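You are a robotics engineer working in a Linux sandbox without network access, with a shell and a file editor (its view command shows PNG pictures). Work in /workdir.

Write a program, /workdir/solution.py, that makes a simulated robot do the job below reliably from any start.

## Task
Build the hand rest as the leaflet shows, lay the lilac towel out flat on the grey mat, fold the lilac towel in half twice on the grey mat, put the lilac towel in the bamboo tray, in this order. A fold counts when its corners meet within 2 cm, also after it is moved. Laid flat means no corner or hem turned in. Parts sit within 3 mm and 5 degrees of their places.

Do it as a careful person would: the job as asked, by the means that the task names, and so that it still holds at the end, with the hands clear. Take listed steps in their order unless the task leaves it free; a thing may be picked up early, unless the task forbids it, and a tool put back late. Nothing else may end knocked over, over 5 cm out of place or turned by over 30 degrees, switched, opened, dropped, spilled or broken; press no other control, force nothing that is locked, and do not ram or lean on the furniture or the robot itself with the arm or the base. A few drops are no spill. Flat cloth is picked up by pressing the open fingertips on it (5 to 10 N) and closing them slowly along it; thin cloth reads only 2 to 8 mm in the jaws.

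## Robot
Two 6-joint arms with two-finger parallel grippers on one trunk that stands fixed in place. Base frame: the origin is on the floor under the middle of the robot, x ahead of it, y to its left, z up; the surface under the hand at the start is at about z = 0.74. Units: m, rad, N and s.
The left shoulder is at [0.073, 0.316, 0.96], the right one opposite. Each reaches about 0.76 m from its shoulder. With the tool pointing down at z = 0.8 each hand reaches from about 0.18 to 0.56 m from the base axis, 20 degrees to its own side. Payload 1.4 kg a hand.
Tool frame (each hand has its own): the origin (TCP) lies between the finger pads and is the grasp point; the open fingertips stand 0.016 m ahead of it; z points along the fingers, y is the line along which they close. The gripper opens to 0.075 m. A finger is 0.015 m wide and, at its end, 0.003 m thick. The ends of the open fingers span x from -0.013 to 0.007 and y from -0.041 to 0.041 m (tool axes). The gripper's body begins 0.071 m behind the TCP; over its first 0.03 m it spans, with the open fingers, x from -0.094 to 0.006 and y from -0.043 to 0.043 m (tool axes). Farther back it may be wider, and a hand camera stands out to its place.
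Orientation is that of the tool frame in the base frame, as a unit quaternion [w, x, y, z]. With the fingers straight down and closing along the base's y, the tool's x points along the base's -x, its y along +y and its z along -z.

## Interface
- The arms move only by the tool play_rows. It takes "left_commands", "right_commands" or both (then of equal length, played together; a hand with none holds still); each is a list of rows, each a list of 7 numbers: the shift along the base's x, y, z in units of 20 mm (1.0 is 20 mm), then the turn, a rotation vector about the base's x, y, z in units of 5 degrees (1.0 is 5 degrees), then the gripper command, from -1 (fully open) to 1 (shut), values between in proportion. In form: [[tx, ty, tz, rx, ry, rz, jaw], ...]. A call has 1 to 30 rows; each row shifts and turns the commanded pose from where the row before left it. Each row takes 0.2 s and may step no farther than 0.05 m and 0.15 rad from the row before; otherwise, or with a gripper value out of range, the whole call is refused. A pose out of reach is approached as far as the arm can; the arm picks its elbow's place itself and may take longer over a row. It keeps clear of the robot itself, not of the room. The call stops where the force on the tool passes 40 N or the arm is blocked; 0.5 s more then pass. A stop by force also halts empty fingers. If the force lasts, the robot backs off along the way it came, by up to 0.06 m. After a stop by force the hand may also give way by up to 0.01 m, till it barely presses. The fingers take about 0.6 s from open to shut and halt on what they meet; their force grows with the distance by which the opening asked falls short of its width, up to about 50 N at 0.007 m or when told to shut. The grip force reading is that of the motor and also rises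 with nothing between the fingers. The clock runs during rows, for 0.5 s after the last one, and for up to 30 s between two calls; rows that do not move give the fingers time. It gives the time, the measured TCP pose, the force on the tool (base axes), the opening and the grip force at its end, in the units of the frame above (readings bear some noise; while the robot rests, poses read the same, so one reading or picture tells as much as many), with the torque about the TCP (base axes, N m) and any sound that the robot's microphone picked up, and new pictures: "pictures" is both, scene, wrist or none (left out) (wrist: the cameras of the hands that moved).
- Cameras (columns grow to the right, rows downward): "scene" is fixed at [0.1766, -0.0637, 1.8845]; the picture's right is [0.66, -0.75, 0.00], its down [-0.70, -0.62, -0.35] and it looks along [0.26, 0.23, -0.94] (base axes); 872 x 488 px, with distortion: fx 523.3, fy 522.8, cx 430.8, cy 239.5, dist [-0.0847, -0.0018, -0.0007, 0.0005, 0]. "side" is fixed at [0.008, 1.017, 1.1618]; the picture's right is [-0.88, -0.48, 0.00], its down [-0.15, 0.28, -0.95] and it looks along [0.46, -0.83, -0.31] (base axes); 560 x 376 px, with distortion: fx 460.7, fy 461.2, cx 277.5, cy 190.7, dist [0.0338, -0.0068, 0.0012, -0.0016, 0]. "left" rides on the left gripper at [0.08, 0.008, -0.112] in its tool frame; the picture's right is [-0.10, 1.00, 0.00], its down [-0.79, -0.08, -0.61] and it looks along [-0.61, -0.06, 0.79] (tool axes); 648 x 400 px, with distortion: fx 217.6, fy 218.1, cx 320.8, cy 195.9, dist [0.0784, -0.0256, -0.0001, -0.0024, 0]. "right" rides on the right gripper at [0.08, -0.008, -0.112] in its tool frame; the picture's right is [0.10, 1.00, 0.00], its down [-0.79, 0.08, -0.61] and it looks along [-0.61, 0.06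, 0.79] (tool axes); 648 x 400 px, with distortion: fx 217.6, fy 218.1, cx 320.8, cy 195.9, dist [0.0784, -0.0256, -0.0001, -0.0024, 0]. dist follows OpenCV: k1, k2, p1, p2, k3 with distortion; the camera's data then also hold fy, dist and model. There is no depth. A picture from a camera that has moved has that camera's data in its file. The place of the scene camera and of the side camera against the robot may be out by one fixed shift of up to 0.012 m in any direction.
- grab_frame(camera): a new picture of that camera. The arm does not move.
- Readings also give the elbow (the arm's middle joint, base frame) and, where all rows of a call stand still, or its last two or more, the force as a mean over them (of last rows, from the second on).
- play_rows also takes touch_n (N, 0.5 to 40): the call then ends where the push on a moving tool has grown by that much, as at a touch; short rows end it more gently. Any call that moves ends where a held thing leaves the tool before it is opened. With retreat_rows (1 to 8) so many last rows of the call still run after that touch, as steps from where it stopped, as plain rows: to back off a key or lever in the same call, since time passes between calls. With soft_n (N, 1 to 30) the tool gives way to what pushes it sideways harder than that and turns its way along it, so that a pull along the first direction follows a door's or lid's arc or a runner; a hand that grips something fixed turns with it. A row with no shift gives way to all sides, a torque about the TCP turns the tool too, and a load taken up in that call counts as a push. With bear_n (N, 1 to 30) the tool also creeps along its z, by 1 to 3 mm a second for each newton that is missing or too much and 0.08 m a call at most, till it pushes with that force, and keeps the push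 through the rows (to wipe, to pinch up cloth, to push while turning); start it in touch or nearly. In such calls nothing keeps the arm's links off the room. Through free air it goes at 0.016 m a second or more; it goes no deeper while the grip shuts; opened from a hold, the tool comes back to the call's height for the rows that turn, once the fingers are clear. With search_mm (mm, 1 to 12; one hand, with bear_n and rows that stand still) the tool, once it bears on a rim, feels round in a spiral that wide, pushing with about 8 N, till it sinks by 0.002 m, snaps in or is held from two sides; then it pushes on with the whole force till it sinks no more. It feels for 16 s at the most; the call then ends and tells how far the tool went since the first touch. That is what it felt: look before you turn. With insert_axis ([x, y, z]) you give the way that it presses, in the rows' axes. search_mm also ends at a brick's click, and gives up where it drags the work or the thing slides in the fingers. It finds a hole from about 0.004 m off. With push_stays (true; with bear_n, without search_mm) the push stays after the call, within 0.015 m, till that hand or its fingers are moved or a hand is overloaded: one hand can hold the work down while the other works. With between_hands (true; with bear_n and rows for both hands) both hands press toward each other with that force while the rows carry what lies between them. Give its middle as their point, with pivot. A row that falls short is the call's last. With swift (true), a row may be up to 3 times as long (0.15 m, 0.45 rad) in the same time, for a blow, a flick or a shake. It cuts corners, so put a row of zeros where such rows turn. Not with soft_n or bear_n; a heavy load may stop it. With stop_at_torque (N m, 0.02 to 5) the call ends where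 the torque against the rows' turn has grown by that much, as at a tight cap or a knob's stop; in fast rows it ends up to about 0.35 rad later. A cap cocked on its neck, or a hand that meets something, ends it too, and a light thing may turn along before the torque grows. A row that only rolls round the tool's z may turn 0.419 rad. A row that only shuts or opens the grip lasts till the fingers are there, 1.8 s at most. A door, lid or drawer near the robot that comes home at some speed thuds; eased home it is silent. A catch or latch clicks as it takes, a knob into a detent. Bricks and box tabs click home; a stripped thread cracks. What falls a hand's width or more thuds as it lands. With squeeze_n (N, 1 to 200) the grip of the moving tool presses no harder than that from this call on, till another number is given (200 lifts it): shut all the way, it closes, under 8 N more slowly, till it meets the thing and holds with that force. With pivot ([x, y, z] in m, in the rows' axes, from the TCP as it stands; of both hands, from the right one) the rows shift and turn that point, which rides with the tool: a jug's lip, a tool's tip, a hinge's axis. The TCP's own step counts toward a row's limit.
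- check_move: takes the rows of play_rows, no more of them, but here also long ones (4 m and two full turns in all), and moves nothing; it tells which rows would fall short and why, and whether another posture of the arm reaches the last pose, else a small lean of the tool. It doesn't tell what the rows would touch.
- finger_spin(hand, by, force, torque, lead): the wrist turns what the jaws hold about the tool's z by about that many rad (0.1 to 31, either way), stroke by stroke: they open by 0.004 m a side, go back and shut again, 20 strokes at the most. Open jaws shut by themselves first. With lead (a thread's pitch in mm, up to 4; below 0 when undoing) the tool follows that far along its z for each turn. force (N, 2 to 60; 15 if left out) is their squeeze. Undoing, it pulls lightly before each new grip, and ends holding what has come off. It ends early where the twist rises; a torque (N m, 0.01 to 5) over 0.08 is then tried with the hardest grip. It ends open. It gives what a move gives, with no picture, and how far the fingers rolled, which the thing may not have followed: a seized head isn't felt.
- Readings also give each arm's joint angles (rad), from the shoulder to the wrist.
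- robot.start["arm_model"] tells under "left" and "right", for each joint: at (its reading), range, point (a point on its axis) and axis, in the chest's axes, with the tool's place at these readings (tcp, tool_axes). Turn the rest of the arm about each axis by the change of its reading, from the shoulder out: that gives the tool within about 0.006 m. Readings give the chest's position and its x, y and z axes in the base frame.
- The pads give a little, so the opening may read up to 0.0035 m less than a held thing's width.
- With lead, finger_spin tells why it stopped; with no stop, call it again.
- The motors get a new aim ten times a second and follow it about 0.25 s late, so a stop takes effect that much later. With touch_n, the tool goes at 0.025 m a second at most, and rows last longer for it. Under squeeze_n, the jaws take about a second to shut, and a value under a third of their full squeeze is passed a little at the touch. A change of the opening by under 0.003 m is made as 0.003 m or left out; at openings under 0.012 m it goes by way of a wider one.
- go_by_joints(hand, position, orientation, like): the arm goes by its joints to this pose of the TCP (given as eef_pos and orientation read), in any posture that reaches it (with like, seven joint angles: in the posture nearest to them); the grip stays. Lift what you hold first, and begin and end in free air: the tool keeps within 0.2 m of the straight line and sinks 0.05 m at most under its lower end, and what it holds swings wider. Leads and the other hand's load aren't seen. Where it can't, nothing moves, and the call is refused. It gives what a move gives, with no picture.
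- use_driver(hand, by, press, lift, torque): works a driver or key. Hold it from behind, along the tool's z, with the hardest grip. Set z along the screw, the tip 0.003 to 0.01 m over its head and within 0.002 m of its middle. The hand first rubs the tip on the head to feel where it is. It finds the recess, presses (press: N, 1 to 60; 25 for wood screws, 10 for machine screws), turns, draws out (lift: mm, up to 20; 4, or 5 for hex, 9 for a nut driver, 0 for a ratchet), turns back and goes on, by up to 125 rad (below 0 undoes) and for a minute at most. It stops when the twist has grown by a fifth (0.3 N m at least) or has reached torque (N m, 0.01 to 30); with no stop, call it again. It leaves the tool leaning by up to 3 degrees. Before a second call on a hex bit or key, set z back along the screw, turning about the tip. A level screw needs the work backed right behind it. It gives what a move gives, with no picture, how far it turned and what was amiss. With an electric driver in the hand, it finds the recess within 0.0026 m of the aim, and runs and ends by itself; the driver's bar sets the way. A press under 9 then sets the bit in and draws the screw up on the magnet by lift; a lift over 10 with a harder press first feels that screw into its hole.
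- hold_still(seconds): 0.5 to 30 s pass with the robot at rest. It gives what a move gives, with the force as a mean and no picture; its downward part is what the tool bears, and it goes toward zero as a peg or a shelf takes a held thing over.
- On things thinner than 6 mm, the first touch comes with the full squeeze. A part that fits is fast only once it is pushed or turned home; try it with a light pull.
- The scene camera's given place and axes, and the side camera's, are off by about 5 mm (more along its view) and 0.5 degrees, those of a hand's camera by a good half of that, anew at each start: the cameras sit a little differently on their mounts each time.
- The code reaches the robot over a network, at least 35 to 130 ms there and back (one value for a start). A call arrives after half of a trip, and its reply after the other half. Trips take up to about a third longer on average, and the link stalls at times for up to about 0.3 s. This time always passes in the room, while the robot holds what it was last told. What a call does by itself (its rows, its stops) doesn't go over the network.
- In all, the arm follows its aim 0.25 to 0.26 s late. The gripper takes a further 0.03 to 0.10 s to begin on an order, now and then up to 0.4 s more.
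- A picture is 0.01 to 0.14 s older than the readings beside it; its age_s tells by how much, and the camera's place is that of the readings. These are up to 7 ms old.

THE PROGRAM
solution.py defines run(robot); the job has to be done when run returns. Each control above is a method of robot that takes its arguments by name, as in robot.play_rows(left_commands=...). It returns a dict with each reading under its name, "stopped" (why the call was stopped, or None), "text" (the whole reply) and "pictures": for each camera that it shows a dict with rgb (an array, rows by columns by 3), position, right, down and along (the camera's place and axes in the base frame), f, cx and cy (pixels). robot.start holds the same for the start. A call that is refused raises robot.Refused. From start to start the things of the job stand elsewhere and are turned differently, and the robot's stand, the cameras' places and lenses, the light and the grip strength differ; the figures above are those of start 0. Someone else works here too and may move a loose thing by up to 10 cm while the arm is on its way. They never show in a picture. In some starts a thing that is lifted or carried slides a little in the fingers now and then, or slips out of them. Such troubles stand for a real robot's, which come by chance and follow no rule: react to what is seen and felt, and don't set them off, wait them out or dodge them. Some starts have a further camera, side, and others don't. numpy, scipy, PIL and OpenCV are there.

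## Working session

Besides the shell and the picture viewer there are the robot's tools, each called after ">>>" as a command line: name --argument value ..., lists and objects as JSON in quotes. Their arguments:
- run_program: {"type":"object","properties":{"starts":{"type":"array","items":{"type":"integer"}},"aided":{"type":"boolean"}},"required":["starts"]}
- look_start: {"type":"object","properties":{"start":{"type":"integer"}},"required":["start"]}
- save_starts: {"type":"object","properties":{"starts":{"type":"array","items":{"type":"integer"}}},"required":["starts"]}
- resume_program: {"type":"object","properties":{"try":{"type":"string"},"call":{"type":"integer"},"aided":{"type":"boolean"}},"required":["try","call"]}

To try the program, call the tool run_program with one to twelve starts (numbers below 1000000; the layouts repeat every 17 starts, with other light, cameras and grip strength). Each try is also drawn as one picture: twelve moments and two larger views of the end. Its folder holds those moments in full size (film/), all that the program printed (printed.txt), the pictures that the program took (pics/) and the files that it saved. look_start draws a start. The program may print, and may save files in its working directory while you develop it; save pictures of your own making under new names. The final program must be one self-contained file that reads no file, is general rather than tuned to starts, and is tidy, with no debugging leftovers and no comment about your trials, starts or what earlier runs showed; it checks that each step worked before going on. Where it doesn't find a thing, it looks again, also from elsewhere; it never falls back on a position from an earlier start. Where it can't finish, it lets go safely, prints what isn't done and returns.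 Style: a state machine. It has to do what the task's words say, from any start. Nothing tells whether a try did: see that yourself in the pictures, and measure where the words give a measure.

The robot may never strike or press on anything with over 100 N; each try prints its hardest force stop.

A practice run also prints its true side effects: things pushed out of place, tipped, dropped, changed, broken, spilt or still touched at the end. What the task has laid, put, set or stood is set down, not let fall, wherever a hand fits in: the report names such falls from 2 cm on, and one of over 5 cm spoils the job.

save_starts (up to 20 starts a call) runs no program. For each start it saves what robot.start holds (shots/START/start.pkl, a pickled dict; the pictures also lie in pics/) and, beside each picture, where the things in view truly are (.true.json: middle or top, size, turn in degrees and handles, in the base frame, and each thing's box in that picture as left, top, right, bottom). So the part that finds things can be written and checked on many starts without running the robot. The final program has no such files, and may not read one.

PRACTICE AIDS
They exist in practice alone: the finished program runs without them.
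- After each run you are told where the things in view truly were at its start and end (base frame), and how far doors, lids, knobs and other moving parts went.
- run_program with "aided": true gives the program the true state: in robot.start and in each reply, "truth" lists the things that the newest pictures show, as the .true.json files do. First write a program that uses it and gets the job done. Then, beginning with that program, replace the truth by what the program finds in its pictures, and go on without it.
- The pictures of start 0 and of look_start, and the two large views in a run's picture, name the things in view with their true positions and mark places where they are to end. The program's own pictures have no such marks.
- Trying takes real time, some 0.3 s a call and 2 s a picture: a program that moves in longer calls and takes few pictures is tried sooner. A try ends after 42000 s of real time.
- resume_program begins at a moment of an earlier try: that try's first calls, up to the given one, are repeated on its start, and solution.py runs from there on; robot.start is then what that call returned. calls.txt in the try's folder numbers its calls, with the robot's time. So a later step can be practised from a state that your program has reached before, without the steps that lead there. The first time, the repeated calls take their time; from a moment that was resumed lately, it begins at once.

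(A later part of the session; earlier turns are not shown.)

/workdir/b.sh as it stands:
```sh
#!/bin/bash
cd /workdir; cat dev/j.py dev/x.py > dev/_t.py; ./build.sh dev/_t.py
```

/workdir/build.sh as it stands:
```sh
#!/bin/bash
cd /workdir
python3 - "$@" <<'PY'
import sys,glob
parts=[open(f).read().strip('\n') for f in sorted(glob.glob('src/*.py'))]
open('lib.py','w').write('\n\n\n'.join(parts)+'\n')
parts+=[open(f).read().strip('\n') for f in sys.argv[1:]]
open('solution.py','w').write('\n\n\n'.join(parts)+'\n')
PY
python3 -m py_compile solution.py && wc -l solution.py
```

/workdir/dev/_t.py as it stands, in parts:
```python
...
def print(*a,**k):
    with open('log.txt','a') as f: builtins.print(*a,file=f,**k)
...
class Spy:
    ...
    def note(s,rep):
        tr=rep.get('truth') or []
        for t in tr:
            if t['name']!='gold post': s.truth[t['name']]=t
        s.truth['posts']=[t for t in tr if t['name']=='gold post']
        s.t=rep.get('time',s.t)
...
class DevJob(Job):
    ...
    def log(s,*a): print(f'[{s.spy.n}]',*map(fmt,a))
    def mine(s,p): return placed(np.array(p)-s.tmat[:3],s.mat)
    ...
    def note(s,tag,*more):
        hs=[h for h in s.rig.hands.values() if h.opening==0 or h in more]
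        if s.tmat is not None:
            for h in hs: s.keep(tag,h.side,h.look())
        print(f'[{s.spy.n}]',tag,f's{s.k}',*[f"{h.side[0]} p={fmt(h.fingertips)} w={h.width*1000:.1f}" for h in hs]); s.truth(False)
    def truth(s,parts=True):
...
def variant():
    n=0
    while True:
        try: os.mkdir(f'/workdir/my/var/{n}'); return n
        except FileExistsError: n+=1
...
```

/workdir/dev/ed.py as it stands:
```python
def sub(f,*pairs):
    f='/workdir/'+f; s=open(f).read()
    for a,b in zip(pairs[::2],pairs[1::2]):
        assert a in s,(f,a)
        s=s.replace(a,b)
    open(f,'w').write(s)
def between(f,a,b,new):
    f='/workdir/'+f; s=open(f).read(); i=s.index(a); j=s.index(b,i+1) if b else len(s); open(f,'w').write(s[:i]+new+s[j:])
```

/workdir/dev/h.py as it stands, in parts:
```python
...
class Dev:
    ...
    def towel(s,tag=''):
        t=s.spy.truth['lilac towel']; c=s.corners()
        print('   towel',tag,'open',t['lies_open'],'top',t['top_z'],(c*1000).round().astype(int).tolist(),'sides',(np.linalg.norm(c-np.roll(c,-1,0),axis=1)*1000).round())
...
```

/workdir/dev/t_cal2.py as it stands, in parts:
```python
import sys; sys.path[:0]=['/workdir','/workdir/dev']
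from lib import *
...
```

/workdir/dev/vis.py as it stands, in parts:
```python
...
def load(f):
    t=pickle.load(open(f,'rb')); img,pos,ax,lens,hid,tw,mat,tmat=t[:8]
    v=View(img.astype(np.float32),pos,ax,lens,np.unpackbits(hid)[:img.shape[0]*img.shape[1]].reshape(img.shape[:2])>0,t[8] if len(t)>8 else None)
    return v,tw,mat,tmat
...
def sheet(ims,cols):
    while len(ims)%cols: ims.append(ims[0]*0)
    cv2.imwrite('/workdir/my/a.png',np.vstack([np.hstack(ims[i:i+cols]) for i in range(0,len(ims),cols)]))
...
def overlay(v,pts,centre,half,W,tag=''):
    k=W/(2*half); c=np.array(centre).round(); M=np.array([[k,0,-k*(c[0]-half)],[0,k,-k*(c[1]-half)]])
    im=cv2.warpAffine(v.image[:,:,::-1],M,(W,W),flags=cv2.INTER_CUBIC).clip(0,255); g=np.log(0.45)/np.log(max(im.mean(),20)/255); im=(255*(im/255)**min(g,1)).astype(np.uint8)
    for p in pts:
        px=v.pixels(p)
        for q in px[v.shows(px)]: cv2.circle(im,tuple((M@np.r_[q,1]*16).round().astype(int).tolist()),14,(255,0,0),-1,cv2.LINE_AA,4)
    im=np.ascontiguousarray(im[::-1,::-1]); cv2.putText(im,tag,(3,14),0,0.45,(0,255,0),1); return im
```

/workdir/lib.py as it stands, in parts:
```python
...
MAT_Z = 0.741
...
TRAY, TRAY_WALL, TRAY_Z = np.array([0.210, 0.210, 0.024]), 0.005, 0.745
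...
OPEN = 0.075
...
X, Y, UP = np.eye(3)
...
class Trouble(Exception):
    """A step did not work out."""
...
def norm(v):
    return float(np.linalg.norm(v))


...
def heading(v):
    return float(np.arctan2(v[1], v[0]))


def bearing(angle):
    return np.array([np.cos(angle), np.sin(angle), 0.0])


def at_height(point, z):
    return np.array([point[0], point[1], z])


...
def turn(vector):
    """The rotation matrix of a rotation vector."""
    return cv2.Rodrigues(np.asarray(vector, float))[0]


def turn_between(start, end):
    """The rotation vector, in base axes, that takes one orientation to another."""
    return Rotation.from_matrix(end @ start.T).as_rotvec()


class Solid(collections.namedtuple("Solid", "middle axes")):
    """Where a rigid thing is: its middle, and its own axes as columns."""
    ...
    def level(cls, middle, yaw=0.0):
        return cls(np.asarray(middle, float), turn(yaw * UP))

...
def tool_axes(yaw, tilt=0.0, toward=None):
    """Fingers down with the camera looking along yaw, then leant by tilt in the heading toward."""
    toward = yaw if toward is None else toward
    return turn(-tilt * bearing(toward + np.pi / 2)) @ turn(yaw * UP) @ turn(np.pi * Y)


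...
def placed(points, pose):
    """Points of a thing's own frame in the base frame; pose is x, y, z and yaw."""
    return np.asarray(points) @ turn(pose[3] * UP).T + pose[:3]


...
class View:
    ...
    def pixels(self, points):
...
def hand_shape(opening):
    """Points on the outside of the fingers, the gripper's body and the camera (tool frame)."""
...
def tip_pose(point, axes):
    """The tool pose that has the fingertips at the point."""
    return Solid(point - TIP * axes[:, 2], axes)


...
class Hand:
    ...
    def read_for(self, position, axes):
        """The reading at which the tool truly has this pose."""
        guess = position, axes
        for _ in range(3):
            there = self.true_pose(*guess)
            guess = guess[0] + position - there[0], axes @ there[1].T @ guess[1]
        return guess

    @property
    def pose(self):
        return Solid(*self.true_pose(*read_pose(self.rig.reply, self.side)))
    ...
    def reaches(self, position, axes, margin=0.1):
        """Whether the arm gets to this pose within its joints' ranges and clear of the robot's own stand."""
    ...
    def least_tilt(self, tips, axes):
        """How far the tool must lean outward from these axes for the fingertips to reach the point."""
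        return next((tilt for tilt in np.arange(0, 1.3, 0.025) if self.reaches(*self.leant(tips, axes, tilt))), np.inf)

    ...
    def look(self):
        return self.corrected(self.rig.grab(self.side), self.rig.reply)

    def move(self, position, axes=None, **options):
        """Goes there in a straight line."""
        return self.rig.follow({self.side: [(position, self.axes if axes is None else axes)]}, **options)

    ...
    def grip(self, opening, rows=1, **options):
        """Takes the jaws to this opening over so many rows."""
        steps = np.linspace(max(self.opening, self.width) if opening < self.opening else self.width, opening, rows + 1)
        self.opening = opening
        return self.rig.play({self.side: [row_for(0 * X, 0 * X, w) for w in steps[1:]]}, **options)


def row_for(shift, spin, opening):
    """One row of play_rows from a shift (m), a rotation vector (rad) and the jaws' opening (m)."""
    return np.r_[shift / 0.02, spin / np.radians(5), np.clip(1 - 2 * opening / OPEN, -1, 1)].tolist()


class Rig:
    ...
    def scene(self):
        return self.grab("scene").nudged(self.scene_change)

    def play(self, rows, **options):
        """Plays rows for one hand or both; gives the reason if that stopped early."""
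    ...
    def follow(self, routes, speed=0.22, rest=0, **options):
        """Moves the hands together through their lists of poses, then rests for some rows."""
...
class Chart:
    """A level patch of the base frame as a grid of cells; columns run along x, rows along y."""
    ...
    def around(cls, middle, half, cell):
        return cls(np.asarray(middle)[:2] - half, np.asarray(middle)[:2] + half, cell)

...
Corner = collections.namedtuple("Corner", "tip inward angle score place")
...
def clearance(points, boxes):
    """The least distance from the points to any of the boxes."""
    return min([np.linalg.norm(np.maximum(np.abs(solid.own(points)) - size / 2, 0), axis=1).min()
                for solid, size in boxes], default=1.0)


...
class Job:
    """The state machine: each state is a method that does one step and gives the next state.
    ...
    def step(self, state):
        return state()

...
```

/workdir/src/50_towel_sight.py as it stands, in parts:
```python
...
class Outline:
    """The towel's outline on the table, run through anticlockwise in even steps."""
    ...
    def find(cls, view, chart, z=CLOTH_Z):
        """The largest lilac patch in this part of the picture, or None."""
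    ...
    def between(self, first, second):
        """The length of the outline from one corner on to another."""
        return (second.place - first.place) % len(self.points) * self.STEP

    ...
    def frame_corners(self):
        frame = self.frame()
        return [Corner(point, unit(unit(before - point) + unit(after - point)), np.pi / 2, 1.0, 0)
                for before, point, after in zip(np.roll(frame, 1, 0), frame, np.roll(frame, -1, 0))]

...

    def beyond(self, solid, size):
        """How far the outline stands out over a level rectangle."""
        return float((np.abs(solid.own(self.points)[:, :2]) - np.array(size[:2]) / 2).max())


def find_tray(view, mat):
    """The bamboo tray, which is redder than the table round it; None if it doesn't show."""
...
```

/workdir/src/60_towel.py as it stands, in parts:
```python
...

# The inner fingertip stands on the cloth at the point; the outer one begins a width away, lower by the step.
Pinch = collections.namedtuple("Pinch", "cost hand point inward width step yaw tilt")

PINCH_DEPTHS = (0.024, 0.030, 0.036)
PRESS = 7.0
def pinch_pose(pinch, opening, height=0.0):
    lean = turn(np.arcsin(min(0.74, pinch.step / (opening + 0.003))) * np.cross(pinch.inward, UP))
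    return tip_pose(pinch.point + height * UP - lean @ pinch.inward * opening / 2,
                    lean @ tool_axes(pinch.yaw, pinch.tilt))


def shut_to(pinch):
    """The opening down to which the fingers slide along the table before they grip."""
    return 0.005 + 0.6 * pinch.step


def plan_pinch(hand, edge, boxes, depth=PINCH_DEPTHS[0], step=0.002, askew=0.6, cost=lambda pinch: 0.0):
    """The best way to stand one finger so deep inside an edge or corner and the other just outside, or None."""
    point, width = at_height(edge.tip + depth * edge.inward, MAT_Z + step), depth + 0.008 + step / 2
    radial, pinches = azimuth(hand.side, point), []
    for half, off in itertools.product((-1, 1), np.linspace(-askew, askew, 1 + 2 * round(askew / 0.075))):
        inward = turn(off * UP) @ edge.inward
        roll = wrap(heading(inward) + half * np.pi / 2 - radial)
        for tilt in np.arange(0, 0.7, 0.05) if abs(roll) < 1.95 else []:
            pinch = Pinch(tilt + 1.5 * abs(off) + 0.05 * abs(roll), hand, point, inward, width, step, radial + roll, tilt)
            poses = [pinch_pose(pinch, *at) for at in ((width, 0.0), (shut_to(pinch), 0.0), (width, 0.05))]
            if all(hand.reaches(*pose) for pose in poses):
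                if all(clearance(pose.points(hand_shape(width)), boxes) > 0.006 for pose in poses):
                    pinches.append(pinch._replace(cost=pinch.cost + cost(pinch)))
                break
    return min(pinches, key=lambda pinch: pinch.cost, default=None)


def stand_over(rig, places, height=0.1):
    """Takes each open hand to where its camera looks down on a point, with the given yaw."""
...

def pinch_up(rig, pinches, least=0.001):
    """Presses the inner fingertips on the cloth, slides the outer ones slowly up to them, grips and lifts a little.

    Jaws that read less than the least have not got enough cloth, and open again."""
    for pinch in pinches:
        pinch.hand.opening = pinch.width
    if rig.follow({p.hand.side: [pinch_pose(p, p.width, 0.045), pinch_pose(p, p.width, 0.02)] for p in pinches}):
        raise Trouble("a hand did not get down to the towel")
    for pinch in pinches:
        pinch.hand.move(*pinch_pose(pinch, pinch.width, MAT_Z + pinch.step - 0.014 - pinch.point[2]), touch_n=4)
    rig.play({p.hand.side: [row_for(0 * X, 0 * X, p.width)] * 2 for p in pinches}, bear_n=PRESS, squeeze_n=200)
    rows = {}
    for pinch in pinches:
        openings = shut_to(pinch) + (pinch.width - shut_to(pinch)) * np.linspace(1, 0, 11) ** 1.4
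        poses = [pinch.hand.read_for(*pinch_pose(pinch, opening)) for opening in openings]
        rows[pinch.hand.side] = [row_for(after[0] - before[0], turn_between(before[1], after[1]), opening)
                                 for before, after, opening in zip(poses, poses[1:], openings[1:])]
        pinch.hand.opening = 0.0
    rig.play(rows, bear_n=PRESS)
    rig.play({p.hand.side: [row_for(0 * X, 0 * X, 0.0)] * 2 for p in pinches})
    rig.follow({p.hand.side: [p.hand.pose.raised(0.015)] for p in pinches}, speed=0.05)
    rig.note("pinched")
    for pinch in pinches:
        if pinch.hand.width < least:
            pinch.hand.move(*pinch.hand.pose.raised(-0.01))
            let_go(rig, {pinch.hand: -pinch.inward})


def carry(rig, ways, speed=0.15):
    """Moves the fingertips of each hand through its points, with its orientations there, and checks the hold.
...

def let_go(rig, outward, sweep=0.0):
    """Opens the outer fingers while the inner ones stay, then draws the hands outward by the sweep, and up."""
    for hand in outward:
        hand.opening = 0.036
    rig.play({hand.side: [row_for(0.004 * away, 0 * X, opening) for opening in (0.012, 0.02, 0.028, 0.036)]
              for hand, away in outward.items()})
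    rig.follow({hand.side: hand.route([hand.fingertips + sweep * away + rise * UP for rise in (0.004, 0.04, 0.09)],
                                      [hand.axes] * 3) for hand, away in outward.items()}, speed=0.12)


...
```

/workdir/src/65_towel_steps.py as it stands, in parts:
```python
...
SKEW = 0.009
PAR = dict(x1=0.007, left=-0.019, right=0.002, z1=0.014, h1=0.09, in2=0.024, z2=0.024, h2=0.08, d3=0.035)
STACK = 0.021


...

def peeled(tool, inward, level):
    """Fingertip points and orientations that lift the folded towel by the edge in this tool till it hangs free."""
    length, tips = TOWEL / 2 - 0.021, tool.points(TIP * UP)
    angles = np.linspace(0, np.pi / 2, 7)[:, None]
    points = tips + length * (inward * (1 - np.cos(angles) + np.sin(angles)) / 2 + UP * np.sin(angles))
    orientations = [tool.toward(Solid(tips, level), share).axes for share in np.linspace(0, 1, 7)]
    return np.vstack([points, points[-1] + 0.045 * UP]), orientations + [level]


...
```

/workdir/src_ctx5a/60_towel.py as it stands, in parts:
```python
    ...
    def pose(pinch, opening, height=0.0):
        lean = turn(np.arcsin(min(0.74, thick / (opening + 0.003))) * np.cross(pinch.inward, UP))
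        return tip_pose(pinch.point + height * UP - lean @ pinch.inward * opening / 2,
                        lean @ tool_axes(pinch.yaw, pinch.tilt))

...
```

View /workdir/my/a.png

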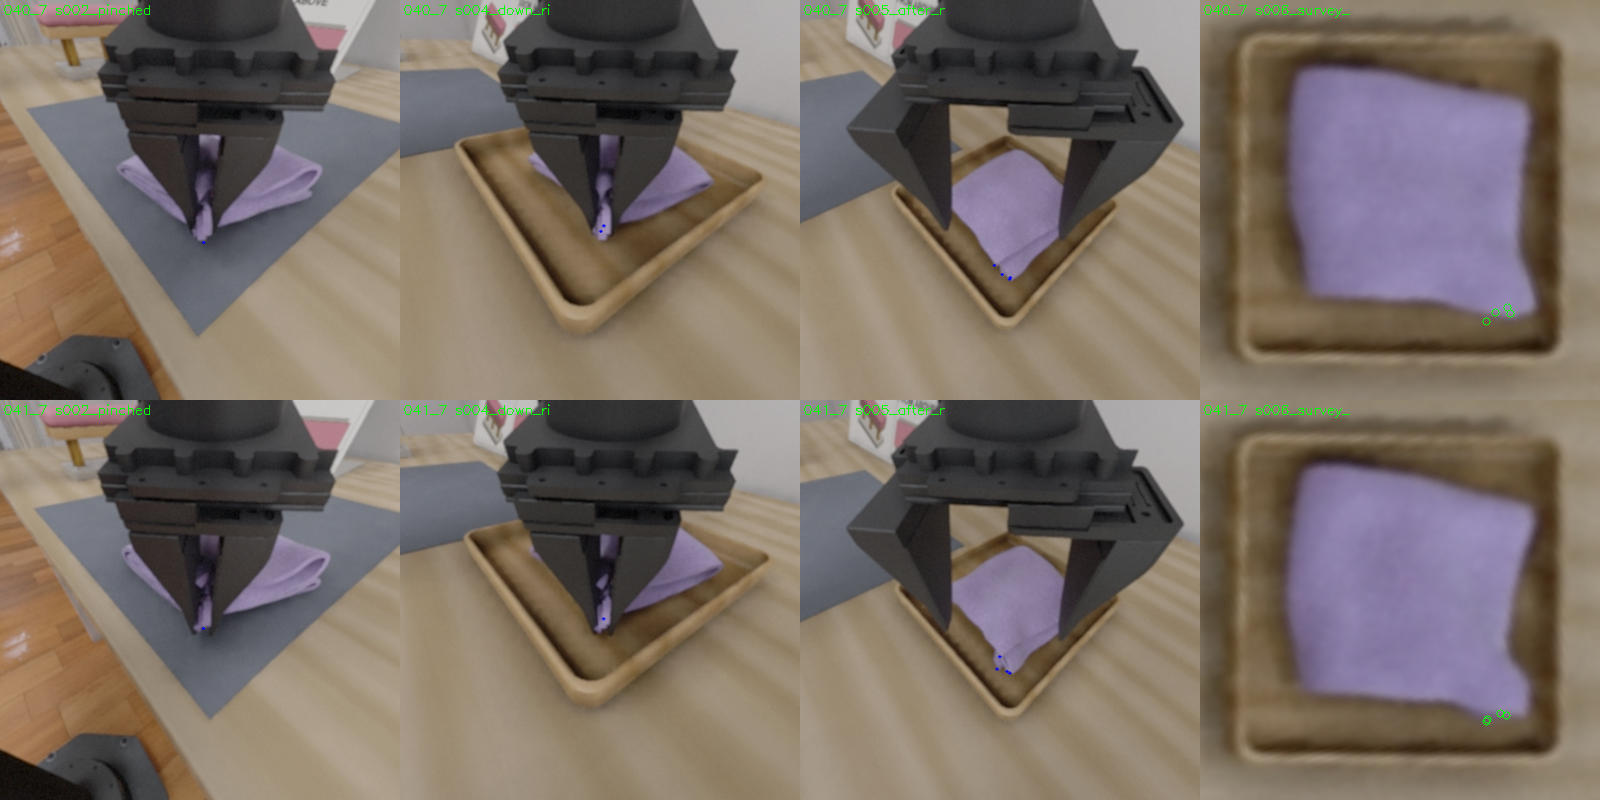

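```bash
cd /workdir && cat > /tmp/e1.py <<'E'
import sys; sys.path.insert(0,'/workdir/dev')
from ed import *
sub('src/50_towel_sight.py',
"    def beyond(self, solid, size):",
'''    def corner_near(self, corner):
        """The square corner that takes in the layers which lie about there; None if they lie elsewhere."""
        local = Solid.level(corner.tip, heading(corner.inward) - np.pi / 4)
        own = local.own(self.points[self.seen])
        near = own[np.abs(own).max(1) < 0.055]
        outermost = np.percentile(near, 15, axis=0) if len(near) > 20 else None
        return None if outermost is None or norm(outermost) > 0.03 else corner._replace(tip=local.points(outermost))

    def beyond(self, solid, size):''')
sub('src/60_towel.py',"""# The inner fingertip stands on the cloth at the point; the outer one begins a width away, lower by the step.
""","""# The inner fingertip stands on the cloth at the point; the outer one begins a width away, lower by the step.
# Where inward is zero, both close evenly on the point.
""",
'''def let_go(rig, outward, sweep=0.0):
    """Opens the outer fingers while the inner ones stay, then draws the hands outward by the sweep, and up."""
    for hand in outward:
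        hand.opening = 0.036
    rig.play({hand.side: [row_for(0.004 * away, 0 * X, opening) for opening in (0.012, 0.02, 0.028, 0.036)]
''','''def let_go(rig, outward, sweep=0.0, opening=0.036):
    """Opens the outer fingers while the inner ones stay, then draws the hands outward by the sweep, and up."""
    for hand in outward:
        hand.opening = opening
    rig.play({hand.side: [row_for(0.004 * away, 0 * X, width) for width in np.linspace(0.012, opening, 4)]
''')
between('src/65_towel_steps.py','def peeled',None,'''def squeeze_corners(hand, corner, boxes):
    """Stands a finger on each side of the folded towel's four corners and closes them, which holds every layer."""
    yaw = heading(corner.inward)
    stand_over(hand.rig, {hand: (corner.tip + 0.02 * corner.inward, yaw)})
    outline = Outline.find(hand.look(), Chart.around(corner.tip, 0.09, 0.001), 0.748)
    seen = outline and outline.corner_near(corner)
    if not seen:
        raise Trouble("the folded towel's corners are not where they were")
    LOG("stack", seen.tip, seen.tip - corner.tip)
    point = at_height(seen.tip + PAR["d3"] * corner.inward, MAT_Z)
    for tilt in np.arange(0.15, 0.7, 0.05):
        pinch = Pinch(tilt, hand, point, 0 * X, OPEN, 0.0, yaw, tilt)
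        if is_free(pinch, boxes):
            pinch_up(hand.rig, [pinch], 0.006)
            break
    if not hand.holds:
        raise Trouble("the fingers did not get all layers of the folded towel")


def way_into(hand, tray):
    """The way from high over the tray's far left corner down to its near right one, with its orientations."""
    inward = bearing(tray.yaw + np.pi / 4)
    axes, end = tool_axes(heading(inward), 0.15), at_height(tray.middle - 0.095 * inward, TRAY_Z + 0.004)
    length = next((length for length in np.arange(0.22, 0.12, -0.01)
                   if hand.least_tilt(end + length * inward + 0.25 * UP, axes) < 0.9), 0.12)
    steps = ((1.0, 0.25), (1.0, 0.21), (0.8, 0.165), (0.6, 0.12), (0.4, 0.075), (0.2, 0.03), (0.1, 0.014), (0.0, 0.0))
    return [end + share * length * inward + height * UP for share, height in steps], [axes] * len(steps)


def put_in_tray(rig, towel, tray, mat, boxes):
    """Lifts the folded towel by its four corners till it hangs, and draws it down into the tray along the diagonal."""
    hand, corner = rig.right, towel.frame_corners()[0]
    squeeze_corners(hand, corner, boxes)
    top = at_height(corner.tip + 0.14 * corner.inward, MAT_Z + 0.25)
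    carry(rig, {hand: (np.linspace(hand.fingertips, top, 6)[1:], [hand.axes] * 5)}, speed=0.12)
    for _ in range(4):
        points, orientations = way_into(hand, tray)
        carry(rig, {hand: (np.linspace(hand.fingertips, points[0], 4)[1:], orientations[:3])})
        aimed, tray = tray, find_tray(rig.scene(), mat) or tray
        if norm(tray.middle - aimed.middle) < 0.015:
            break
    rig.note("over")
    carry(rig, {hand: (points[1:], orientations[1:])}, speed=0.1)
    rig.note("down")
    let_go(rig, {hand: 0 * X}, opening=0.05)
''')
sub('src/60_towel.py',
'''def plan_pinch(''','''def key_poses(pinch):
    return [pinch_pose(pinch, *at) for at in ((pinch.width, 0.0), (shut_to(pinch), 0.0), (pinch.width, 0.05))]


def is_reached(pinch):
    return all(pinch.hand.reaches(*pose) for pose in key_poses(pinch))


def is_clear(pinch, boxes):
    return all(clearance(pose.points(hand_shape(pinch.width)), boxes) > 0.006 for pose in key_poses(pinch))


def plan_pinch(''',
'''            poses = [pinch_pose(pinch, *at) for at in ((width, 0.0), (shut_to(pinch), 0.0), (width, 0.05))]
            if all(hand.reaches(*pose) for pose in poses):
                if all(clearance(pose.points(hand_shape(width)), boxes) > 0.006 for pose in poses):
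''','''            if is_reached(pinch):
                if is_clear(pinch, boxes):
''',
'''    rig.play({p.hand.side: [row_for(0 * X, 0 * X, p.width)] * 2 for p in pinches}, bear_n''','''    LOG("touch", *[p.hand.fingertips for p in pinches])
    rig.play({p.hand.side: [row_for(0 * X, 0 * X, p.width)] * 2 for p in pinches}, bear_n''')
sub('src/65_towel_steps.py',"if is_free(pinch, boxes):","if is_reached(pinch) and is_clear(pinch, boxes):","STACK = 0.021\n","",
"x1=0.007, left=-0.019, right=0.002,","x1=0.005, left=-0.023, right=0.002,","d3=0.035","d3=0.023")
E
python3 /tmp/e1.py && cat > dev/x.py <<'E'
DevJob.MOST_TRIES=dict(Job.MOST_TRIES,spread_towel=8,put_away=3,second_fold=3,first_fold=2,survey_parts=16)
E
./b.sh
```

```text
2358 solution.py
```

>>> resume_program --try "035_start7" --call 210 --aided true

```text
start 7: the program ran to its end; ended at 437 s after 68 calls; force stops 0; side effects: none; picture: runs/042_start7/film.png
truly, at the start (base frame, m): hand rest foot middle [0.443, 0.247, 0.749], turned -165.0 degrees; wrist cushion middle [0.509, 0.427, 0.76], turned 13.0 degrees; gold post middle [0.282, 0.334, 0.772], turned 173.0 degrees; gold post middle [0.312, 0.422, 0.772], turned 31.0 degrees; gold post middle [0.301, 0.253, 0.772], turned -93.0 degrees; lilac towel middle [0.416, -0.357, 0.761], its own corners [[0.507, -0.294, 0.743], [0.453, -0.402, 0.743], [0.451, -0.466, 0.748], [0.314, -0.263, 0.75]], 32% lying open; grey mat top [0.462, 0.0, 0.741], turned -90.0 degrees; tray top [0.627, -0.33, 0.745], turned -90.0 degrees
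truly, at the end (base frame, m): hand rest foot middle [0.448, 0.316, 0.749], turned 180.0 degrees; wrist cushion middle [0.448, 0.316, 0.821], turned 0.0 degrees; gold post middle [0.449, 0.316, 0.779], turned 166.0 degrees; gold post middle [0.518, 0.315, 0.779], turned -80.0 degrees; lilac towel middle [0.635, -0.321, 0.761], its own corners [[0.559, -0.378, 0.748], [0.57, -0.398, 0.755], [0.56, -0.394, 0.765], [0.561, -0.386, 0.773]], 24% lying open; grey mat top [0.462, 0.0, 0.741], turned -90.0 degrees; tray top [0.627, -0.33, 0.745], turned -90.0 degrees
```

```bash
cd /workdir && grep -v -E "tray|rectangle|off|T open" runs/042_start7/log.txt | cut -c1-200 | tail -n +5; python3 dev/s_f.py 042
```

```text
[214] look left (299 128 745) (-0 -0 -0) 0.893
[215] look right (298 -160 745) (-5 2 -0) 0.667
[217] look left (595 128 745) (-6 4 -0) 0.901
[218] look right (588 -174 745) (-5 -4 -0) 0.878
[221] touch (591 122 746) (582 -169 747)
[227] pinched s3 l p=(583 109 753) w=2.1 r p=(575 -156 751) w=2.1
[231] folded s5 l p=(306 103 755) w=2.1 r p=(305 -158 756) w=2.1
== survey_towel call 233 t=356.8 real=101
   s6 area 0.52
== second_fold call 235 t=363.5 real=108
[235] scene edges (366 -175 745) (370 128 745)
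[237] edge left (367 -172 745) (-3 4 0) (-19 1000 0)
[239] edge left (375 126 745) (2 -1 0) (-24 -1000 0)
[241] touch (374 121 746)
[246] pinched s7 l p=(373 108 758) w=4.4
[249] folded s8 l p=(367 -144 764) w=4.4
== survey_towel call 251 t=389.7 real=226
   s9 area 0.28
== put_away call 253 t=396.5 real=233
[255] stack (292 -172 748) (3 4 3)
[257] touch (308 -156 743)
[262] pinched s10 r p=(309 -155 755) w=9.0
[271] over s13 r p=(721 -226 996) w=7.1
[274] down s14 r p=(573 -380 749) w=6.9
== survey_towel call 276 t=432.3 real=457
   s15 area 0.24
[278] beyond -0.01

  7 flat nl 297,126 fl 297,0 fr 287,-297 nr 1,-283 | F1h L 7,-21 R 13,1 | F1 L -1,-10 R 5,-10 (moved 2,1 -7,0)
      sec fold 6,-12,8 4,0,23 10,8,27  G20
      sec area 6,-12,7 2,-2,12 7,5,20  G17
      put pinc 1,-2,6 2,3,24 10,11,31  G15
      put over -10,-5,9 -21,-1,17 -21,6,28  G21
      put down -3,-7,11 -4,-2,29 4,6,37  G14
      put area 11,-21,7 1,-16,17 2,-8,25  G23
```

```bash
cd /workdir && cat > dev/x.py <<'E'
DevJob.MOST_TRIES=dict(Job.MOST_TRIES,spread_towel=0,put_away=1,second_fold=3,first_fold=2,survey_parts=16)
def put_in_tray(rig, towel, tray, mat, boxes):
    hand=rig.right; fake=Solid.level(at_height([0.40,-0.08],0.75))
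    corner=towel.frame_corners()[0]
    for v in ('plain','stroke','plain','stroke'):
        LOG('variant',v)
        squeeze_corners(hand, corner, boxes)
        top = at_height(corner.tip + 0.14 * corner.inward, MAT_Z + 0.25)
        carry(rig, {hand: (np.linspace(hand.fingertips, top, 6)[1:], [hand.axes] * 5)}, speed=0.12)
        points, orientations = way_into(hand, fake); points=np.array(points)-0.004*UP
        carry(rig, {hand: (points, orientations)}, speed=0.1)
        rig.note("down"); inward=bearing(np.pi/4); end=hand.fingertips; axes=hand.axes
        if v=='stroke':
            hand.grip(0.018,rows=3); rig.follow({'right':[tip_pose(end-0.025*inward+0.004*UP,axes),tip_pose(end-0.035*inward+0.06*UP,axes)]},speed=0.06)
            hand.grip(0.05,rows=2)
        else: let_go(rig, {hand: 0 * X}, opening=0.05)
        hand.move(*tip_pose(end+0.06*UP,axes)); rig.note('after',hand)
        hand.grip(0.0,rows=4); hand.move(*tip_pose(end+0.045*UP,axes)); hand.move(*tip_pose(end+0.004*UP,axes),touch_n=4)
        LOG('pat',hand.fingertips); hand.move(*tip_pose(end+0.06*UP,axes),speed=0.1); hand.grip(0.05,rows=3); rig.note('patted',hand)
        corner=Corner(at_height(end-0.023*inward,0.745),inward,0,0,0)
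E
./b.sh; cat > dev/s_g.py <<'E'
import sys,re,glob,numpy as np
# corner stack: across / along the diagonal / height, for every logged state in put_away
def parse(l): return np.array([[int(x) for x in m.split()] for m in re.findall(r'\(([-\d ]+)\)',l)])
for d in sum((sorted(glob.glob(f'/workdir/runs/{a}_start*')) for a in sys.argv[1:]),[]):
    L=open(d+'/log.txt').read().split('\n'); order=None; on=False; print(d)
    for i,l in enumerate(L):
        if 'variant' in l or ' pat ' in l: print(l)
        if l.startswith('     T open'):
            c=parse(l)
            if max(np.linalg.norm((a-b)[:2]) for a in c for b in c)>200: order=None; continue
            if order is None: order=np.argsort(c[:,2])
            c=c[order]; m=c.mean(0); e=c-m; F=lambda v:' '.join('%3.0f'%x for x in v)
            print('  %-8s'%L[i-1].split()[1],'across',F((e[:,1]-e[:,0])*.707),' along',F((e[:,1]+e[:,0])*.707),' z',F(c[:,2]-741),' G%d'%max(np.linalg.norm((a-b)[:2]) for a in c for b in c),*re.findall(r'w=[\d.]+',L[i-1]))
E
```

```text
2377 solution.py
```

>>> resume_program --try "042_start7" --call 251 --aided true

```text
start 7: the program ran to its end; ended at 479 s after 55 calls; force stops 0; side effects: none; picture: runs/043_start7/film.png
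truly, at the start (base frame, m): hand rest foot middle [0.443, 0.247, 0.749], turned -165.0 degrees; wrist cushion middle [0.509, 0.427, 0.76], turned 13.0 degrees; gold post middle [0.282, 0.334, 0.772], turned 173.0 degrees; gold post middle [0.312, 0.422, 0.772], turned 31.0 degrees; gold post middle [0.301, 0.253, 0.772], turned -93.0 degrees; lilac towel middle [0.416, -0.357, 0.761], its own corners [[0.507, -0.294, 0.743], [0.453, -0.402, 0.743], [0.451, -0.466, 0.748], [0.314, -0.263, 0.75]], 32% lying open; grey mat top [0.462, 0.0, 0.741], turned -90.0 degrees; tray top [0.627, -0.33, 0.745], turned -90.0 degrees
truly, at the end (base frame, m): hand rest foot middle [0.448, 0.316, 0.749], turned 180.0 degrees; wrist cushion middle [0.448, 0.316, 0.821], turned 0.0 degrees; gold post middle [0.449, 0.316, 0.779], turned 166.0 degrees; gold post middle [0.518, 0.315, 0.779], turned -80.0 degrees; lilac towel middle [0.351, -0.137, 0.76], its own corners [[0.301, -0.217, 0.745], [0.287, -0.202, 0.749], [0.276, -0.201, 0.766], [0.273, -0.193, 0.77]], 23% lying open; grey mat top [0.462, 0.0, 0.741], turned -90.0 degrees; tray top [0.627, -0.33, 0.745], turned -90.0 degrees
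```

```bash
cd /workdir && python3 dev/s_g.py 043; grep -E "^[a-zA-Z]|stop" runs/043_start7/log.txt; cat > dev/t_w.py <<'E'
from vis import *
# t_w.py cols size half files : wrist views zoomed on the true corners
ims=[]
for f in sys.argv[4:]:
    v,tw,mat,tmat=load(f); c=placed(np.array(tw['own_corners'])-tmat[:3],mat)
    ims.append(overlay(v,[c],v.pixels(c.mean(0))+[0,15],float(sys.argv[3]),int(sys.argv[2]),f.split('/')[-2][:3]+' '+os.path.basename(f)[:12]))
sheet(ims,int(sys.argv[1]))
E
python3 dev/t_w.py 4 380 60 runs/043_start7/s*_{after,patted}*.pkl
```

```text
/workdir/runs/043_start7
  area     across   4  -8   1   3  along  -1  -5  -1   7  z   3  10  15  23  G17
[253] variant plain
  pinched  across  -1  -3   2   2  along  -3  -5  -1  10  z  15  20  42  47  G16 w=9.0
  down     across  -0  -4   2   2  along  -4  -4  -2  10  z   6  11  33  38  G15 w=8.8
  after    across   0  -6   2   4  along   4  -3  -4   3  z   3   8  17  28  G11 w=49.8
[274] pat (337 -144 754)
  patted   across  -1  -7   2   6  along   5  -2  -4   2  z   3   8  13  22  G13 w=50.0
[277] variant stroke
  pinched  across   0  -5   1   4  along   3  -1  -5   3  z  24  27  41  46  G9 w=12.6
  down     across   0  -5   1   4  along   4  -1  -4   2  z  13  16  30  36  G9 w=12.4
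  after    across -21   0   7  13  along   2   3  -5   0  z   4   8  24  30  G33 w=50.4
[299] pat (336 -145 760)
  patted   across -22  -1   7  15  along   2   3  -4  -1  z   4   8  25  29  G36 w=50.0
[302] variant plain
  trouble  across -22  -1   7  15  along   2   3  -4  -1  z   4   8  25  29  G36
  area     across -22  -1   7  15  along   2   3  -4  -1  z   4   8  25  29  G36
resumed /workdir/my/state/7_389.7.pkl 389.7
   !stop 283 stopped in row 3 (right hand): the held thing left the tool; the commanded pose is now the measured one
put away: the folded towel's corners are not where they were
Not done: lay the towel out flat, fold the towel once, fold the towel again, put the towel in the tray
```

View /workdir/my/a.png

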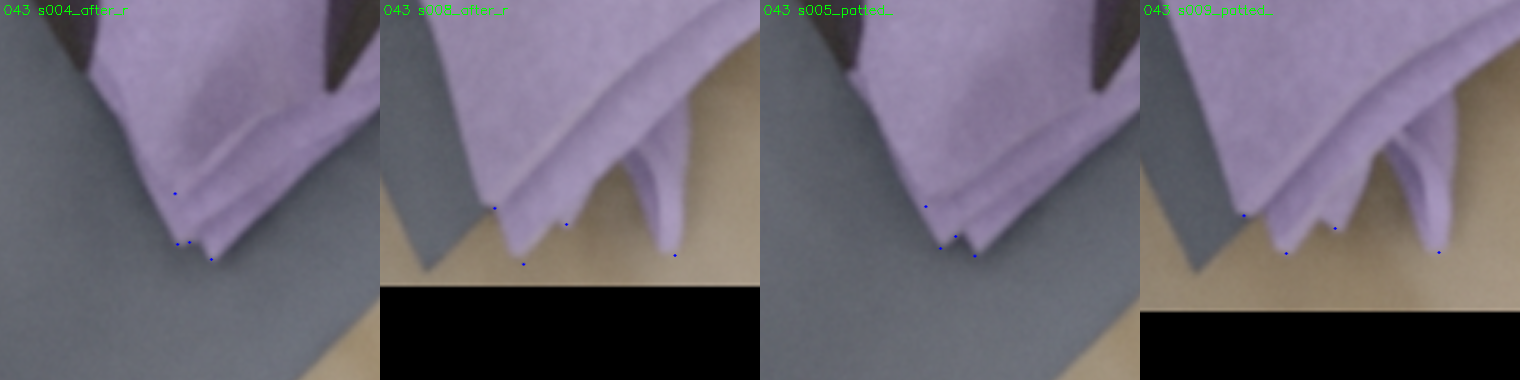

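```bash
cd /workdir && cat > dev/x.py <<'E'
DevJob.MOST_TRIES=dict(Job.MOST_TRIES,spread_towel=0,put_away=1,second_fold=3,first_fold=2,survey_parts=16)
VS=[dict(d=0.010,h=0.004,o=0.05,n=4),dict(d=0.010,h=0.022,o=0.075,n=2),dict(d=0.018,h=0.022,o=0.075,n=2)][variant()%3]
_i=DevJob.__init__
def _init(s,r): _i(s,r); globals()['JOB']=s
DevJob.__init__=_init
def put_in_tray(rig, towel, tray, mat, boxes):
    hand=rig.right; inward=bearing(np.pi/4); v=VS
    for k in range(4):
        LOG('variant',v)
        tip=at_height(JOB.mine(JOB.spy.truth['lilac towel']['own_corners']).mean(0),MAT_Z)
        if k==0: stand_over(rig,{hand:(tip,np.pi/4)}); fake=Solid.level(at_height(tip+0.12*inward,0.75))
        pinch_up(rig,[Pinch(0,hand,tip+v['d']*inward,0*X,OPEN,0.0,np.pi/4,0.15)],0.004)
        if not hand.holds: continue
        points, orientations = way_into(hand, fake); points=np.array(points)-0.004*UP; points[:,2]=np.maximum(points[:,2],MAT_Z+v['h'])
        carry(rig, {hand: (np.linspace(hand.fingertips, points[0], 5)[1:], orientations[:4])}, speed=0.15)
        carry(rig, {hand: (points[1:], orientations[1:])}, speed=0.1)
        rig.note("down"); end=hand.fingertips; axes=hand.axes
        hand.grip(v['o'],rows=v['n']); hand.move(*tip_pose(end+0.06*UP,axes),speed=0.1); rig.note('after',hand)
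E
./b.sh
```

```text
2375 solution.py
```

>>> resume_program --try "042_start7" --call 251 --aided true

```text
start 7: the program ran to its end; ended at 510 s after 65 calls; force stops 0; side effects: none; picture: runs/044_start7/film.png
truly, at the start (base frame, m): hand rest foot middle [0.443, 0.247, 0.749], turned -165.0 degrees; wrist cushion middle [0.509, 0.427, 0.76], turned 13.0 degrees; gold post middle [0.282, 0.334, 0.772], turned 173.0 degrees; gold post middle [0.312, 0.422, 0.772], turned 31.0 degrees; gold post middle [0.301, 0.253, 0.772], turned -93.0 degrees; lilac towel middle [0.416, -0.357, 0.761], its own corners [[0.507, -0.294, 0.743], [0.453, -0.402, 0.743], [0.451, -0.466, 0.748], [0.314, -0.263, 0.75]], 32% lying open; grey mat top [0.462, 0.0, 0.741], turned -90.0 degrees; tray top [0.627, -0.33, 0.745], turned -90.0 degrees
truly, at the end (base frame, m): hand rest foot middle [0.448, 0.316, 0.749], turned 180.0 degrees; wrist cushion middle [0.448, 0.316, 0.821], turned 0.0 degrees; gold post middle [0.449, 0.316, 0.779], turned 166.0 degrees; gold post middle [0.378, 0.316, 0.779], turned 9.0 degrees; lilac towel middle [0.373, -0.08, 0.764], its own corners [[0.302, -0.139, 0.754], [0.303, -0.148, 0.752], [0.289, -0.147, 0.772], [0.293, -0.142, 0.781]], 21% lying open; grey mat top [0.462, 0.0, 0.741], turned -90.0 degrees; tray top [0.627, -0.33, 0.745], turned -90.0 degrees
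```

>>> resume_program --try "042_start7" --call 251 --aided true

```text
start 7: the program ran to its end; ended at 494 s after 65 calls; force stops 0; side effects: none; picture: runs/045_start7/film.png
truly, at the start (base frame, m): hand rest foot middle [0.443, 0.247, 0.749], turned -165.0 degrees; wrist cushion middle [0.509, 0.427, 0.76], turned 13.0 degrees; gold post middle [0.282, 0.334, 0.772], turned 173.0 degrees; gold post middle [0.312, 0.422, 0.772], turned 31.0 degrees; gold post middle [0.301, 0.253, 0.772], turned -93.0 degrees; lilac towel middle [0.416, -0.357, 0.761], its own corners [[0.507, -0.294, 0.743], [0.453, -0.402, 0.743], [0.451, -0.466, 0.748], [0.314, -0.263, 0.75]], 32% lying open; grey mat top [0.462, 0.0, 0.741], turned -90.0 degrees; tray top [0.627, -0.33, 0.745], turned -90.0 degrees
truly, at the end (base frame, m): hand rest foot middle [0.448, 0.316, 0.749], turned 180.0 degrees; wrist cushion middle [0.448, 0.316, 0.821], turned 0.0 degrees; gold post middle [0.449, 0.316, 0.779], turned 166.0 degrees; gold post middle [0.378, 0.316, 0.779], turned 9.0 degrees; lilac towel middle [0.37, -0.087, 0.76], its own corners [[0.306, -0.152, 0.753], [0.302, -0.159, 0.759], [0.291, -0.155, 0.772], [0.294, -0.151, 0.781]], 22% lying open; grey mat top [0.462, 0.0, 0.741], turned -90.0 degrees; tray top [0.627, -0.33, 0.745], turned -90.0 degrees
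```

>>> resume_program --try "042_start7" --call 251 --aided true

```text
start 7: the program ran to its end; ended at 494 s after 65 calls; force stops 0; side effects: none; picture: runs/046_start7/film.png
truly, at the start (base frame, m): hand rest foot middle [0.443, 0.247, 0.749], turned -165.0 degrees; wrist cushion middle [0.509, 0.427, 0.76], turned 13.0 degrees; gold post middle [0.282, 0.334, 0.772], turned 173.0 degrees; gold post middle [0.312, 0.422, 0.772], turned 31.0 degrees; gold post middle [0.301, 0.253, 0.772], turned -93.0 degrees; lilac towel middle [0.416, -0.357, 0.761], its own corners [[0.507, -0.294, 0.743], [0.453, -0.402, 0.743], [0.451, -0.466, 0.748], [0.314, -0.263, 0.75]], 32% lying open; grey mat top [0.462, 0.0, 0.741], turned -90.0 degrees; tray top [0.627, -0.33, 0.745], turned -90.0 degrees
truly, at the end (base frame, m): hand rest foot middle [0.448, 0.316, 0.749], turned 180.0 degrees; wrist cushion middle [0.448, 0.316, 0.821], turned 0.0 degrees; gold post middle [0.449, 0.316, 0.779], turned 166.0 degrees; gold post middle [0.378, 0.316, 0.779], turned 9.0 degrees; lilac towel middle [0.355, -0.097, 0.765], its own corners [[0.285, -0.154, 0.744], [0.289, -0.16, 0.744], [0.276, -0.157, 0.757], [0.277, -0.146, 0.764]], 20% lying open; grey mat top [0.462, 0.0, 0.741], turned -90.0 degrees; tray top [0.627, -0.33, 0.745], turned -90.0 degrees
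```

```bash
cd /workdir && python3 dev/s_g.py 044 045 046 | grep -v pinched | awk '!/variant/ || !s[$3$5]++'; grep -hE "^[a-qs-zA-Z]|stop" runs/04[456]_start7/log.txt | cut -c1-100
```

```text
/workdir/runs/044_start7
  area     across   4  -8   1   3  along  -1  -5  -1   7  z   3  10  15  23  G17
[253] variant {'d': 0.01, 'h': 0.004, 'o': 0.05, 'n': 4}
  down     across   2  -2  -3   3  along  -4  -5  -2  11  z  16  22  43  47  G17 w=8.4
  after    across   3  -7   1   3  along   1  -4  -4   6  z  14  18  36  45  G14 w=49.6
  down     across   2  -2  -3   3  along   1  -4  -4   7  z  21  22  45  51  G12 w=8.6
  after    across   3  -7   3   1  along   3  -2  -5   3  z  19  18  37  49  G10 w=49.8
  down     across   4  -2  -3   2  along   3  -3  -5   5  z  26  24  51  58  G11 w=10.1
  after    across   2  -7   2   3  along   5   1  -7   1  z  15  13  33  45  G12 w=50.4
  down     across   3  -3  -3   3  along   5   1  -7   1  z  23  21  47  52  G13 w=12.6
  after    across  -0  -7   3   4  along   7   2  -8  -1  z  13  11  31  40  G15 w=50.4
  area     across  -0  -7   3   4  along   7   2  -8  -1  z  13  11  31  40  G15
/workdir/runs/045_start7
  area     across   4  -8   1   3  along  -1  -5  -1   7  z   3  10  15  23  G17
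  down     across   1  -2  -3   3  along  -4  -4  -1   9  z  34  39  60  62  G14 w=8.0
  after    across   1  -6   2   3  along   3  -4  -3   4  z  11  14  25  33  G12 w=75.0
  down     across   2  -2  -2   2  along   2  -3  -3   4  z  36  39  62  67  G8 w=8.4
  after    across  -2  -6   5   4  along   6  -1  -4   0  z   9  12  22  31  G12 w=74.5
  down     across   2  -2  -1   2  along   4  -1  -6   3  z  36  35  58  65  G10 w=10.1
  after    across  -2  -8   5   5  along   6   0  -6  -1  z   9  11  22  33  G13 w=75.0
  down     across  -1  -4   2   3  along   5  -0  -7   2  z  35  36  53  63  G13 w=12.0
  after    across  -4  -6   5   5  along   7  -1  -6  -1  z  12  18  31  40  G15 w=75.0
  area     across  -4  -6   5   5  along   7  -1  -6  -1  z  12  18  31  40  G15
/workdir/runs/046_start7
  area     across   4  -8   1   3  along  -1  -5  -1   7  z   3  10  15  23  G17
  down     across   2  -2  -4   4  along  -0  -4  -4   8  z  41  43  56  62  G14 w=10.1
  after    across  -2 -10   2  10  along   1  -5  -3   6  z  21  18  34  42  G22 w=75.0
  down     across   2  -5  -2   4  along   1  -5  -3   7  z  52  48  70  71  G14 w=12.6
  after    across   0 -14   2  11  along   2  -2  -4   4  z   7   5  18  25  G25 w=75.0
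  down     across   4  -6  -2   4  along   3  -3  -6   6  z  37  38  52  55  G13 w=14.1
  after    across  -1 -12   3  10  along   2  -0  -5   3  z   4   4  17  25  G22 w=75.0
  down     across   4  -7  -1   4  along   3  -2  -6   5  z  34  36  48  55  G12 w=14.1
  after    across  -2  -9   2   9  along   2   1  -6   2  z   3   3  16  23  G18 w=75.0
  area     across  -2  -9   2   9  along   2   1  -6   2  z   3   3  16  23  G18
   !stop 273 stopped in row 7 (right hand): the held thing left the tool; the commanded pose is now 
Not done: lay the towel out flat, fold the towel once, fold the towel again, put the towel in the tr
   !stop 258 stopped in row 5 (right hand): the held thing left the tool; the commanded pose is now 
   !stop 288 stopped in row 5 (right hand): the held thing left the tool; the commanded pose is now 
Not done: put the towel in the tray
   !stop 288 stopped in row 2 (right hand): the held thing left the tool; the commanded pose is now 
Not done: lay the towel out flat, fold the towel once, fold the towel again, put the towel in the tr
```

```bash
cd /workdir && cat > /tmp/e1.py <<'E'
import sys; sys.path.insert(0,'/workdir/dev')
from ed import *
between('src/60_towel.py','    rows = {}\n    for pinch in pinches:\n        openings','    rig.play({p.hand.side: [row_for(0 * X, 0 * X, 0.0)]','''    for _ in range(3):
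        stopped = rig.play({p.hand.side: closing_rows(p) for p in pinches}, bear_n=PRESS)
        if "left the tool" not in (stopped or "") or min(p.hand.width for p in pinches) < 0.016:
            break
    for pinch in pinches:
        pinch.hand.opening = 0.0
''')
sub('src/60_towel.py','def pinch_up(','''def closing_rows(pinch):
    """Rows that slide the outer fingertip along the table up to the inner one, ever more slowly."""
    openings = shut_to(pinch) + (min(pinch.width, pinch.hand.width) - shut_to(pinch)) * np.linspace(1, 0, 11) ** 1.4
    poses = [pinch.hand.read_for(*pinch_pose(pinch, opening)) for opening in openings]
    return [row_for(after[0] - before[0], turn_between(before[1], after[1]), opening)
            for before, after, opening in zip(poses, poses[1:], openings[1:])]


def pinch_up(''')
sub('src/65_towel_steps.py','seen.tip + PAR["d3"] * corner.inward','seen.tip + turn(yaw * UP) @ [PAR["d3"], PAR["s3"], 0.0]','d3=0.023','d3=0.018, s3=0.004',
"tray.middle - 0.095 * inward, TRAY_Z + 0.004)","tray.middle - 0.1 * inward, TRAY_Z)",
"(0.2, 0.03), (0.1, 0.014), (0.0, 0.0))","(0.2, 0.04), (0.0, 0.025))",
"opening=0.05)","opening=0.065)","[pinch], 0.006)","[pinch], 0.005)")
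E
python3 /tmp/e1.py && cat > dev/x.py <<'E'
DevJob.MOST_TRIES=dict(Job.MOST_TRIES,spread_towel=8,put_away=3,second_fold=3,first_fold=2,survey_parts=16)
E
./b.sh
```

```text
2364 solution.py
```

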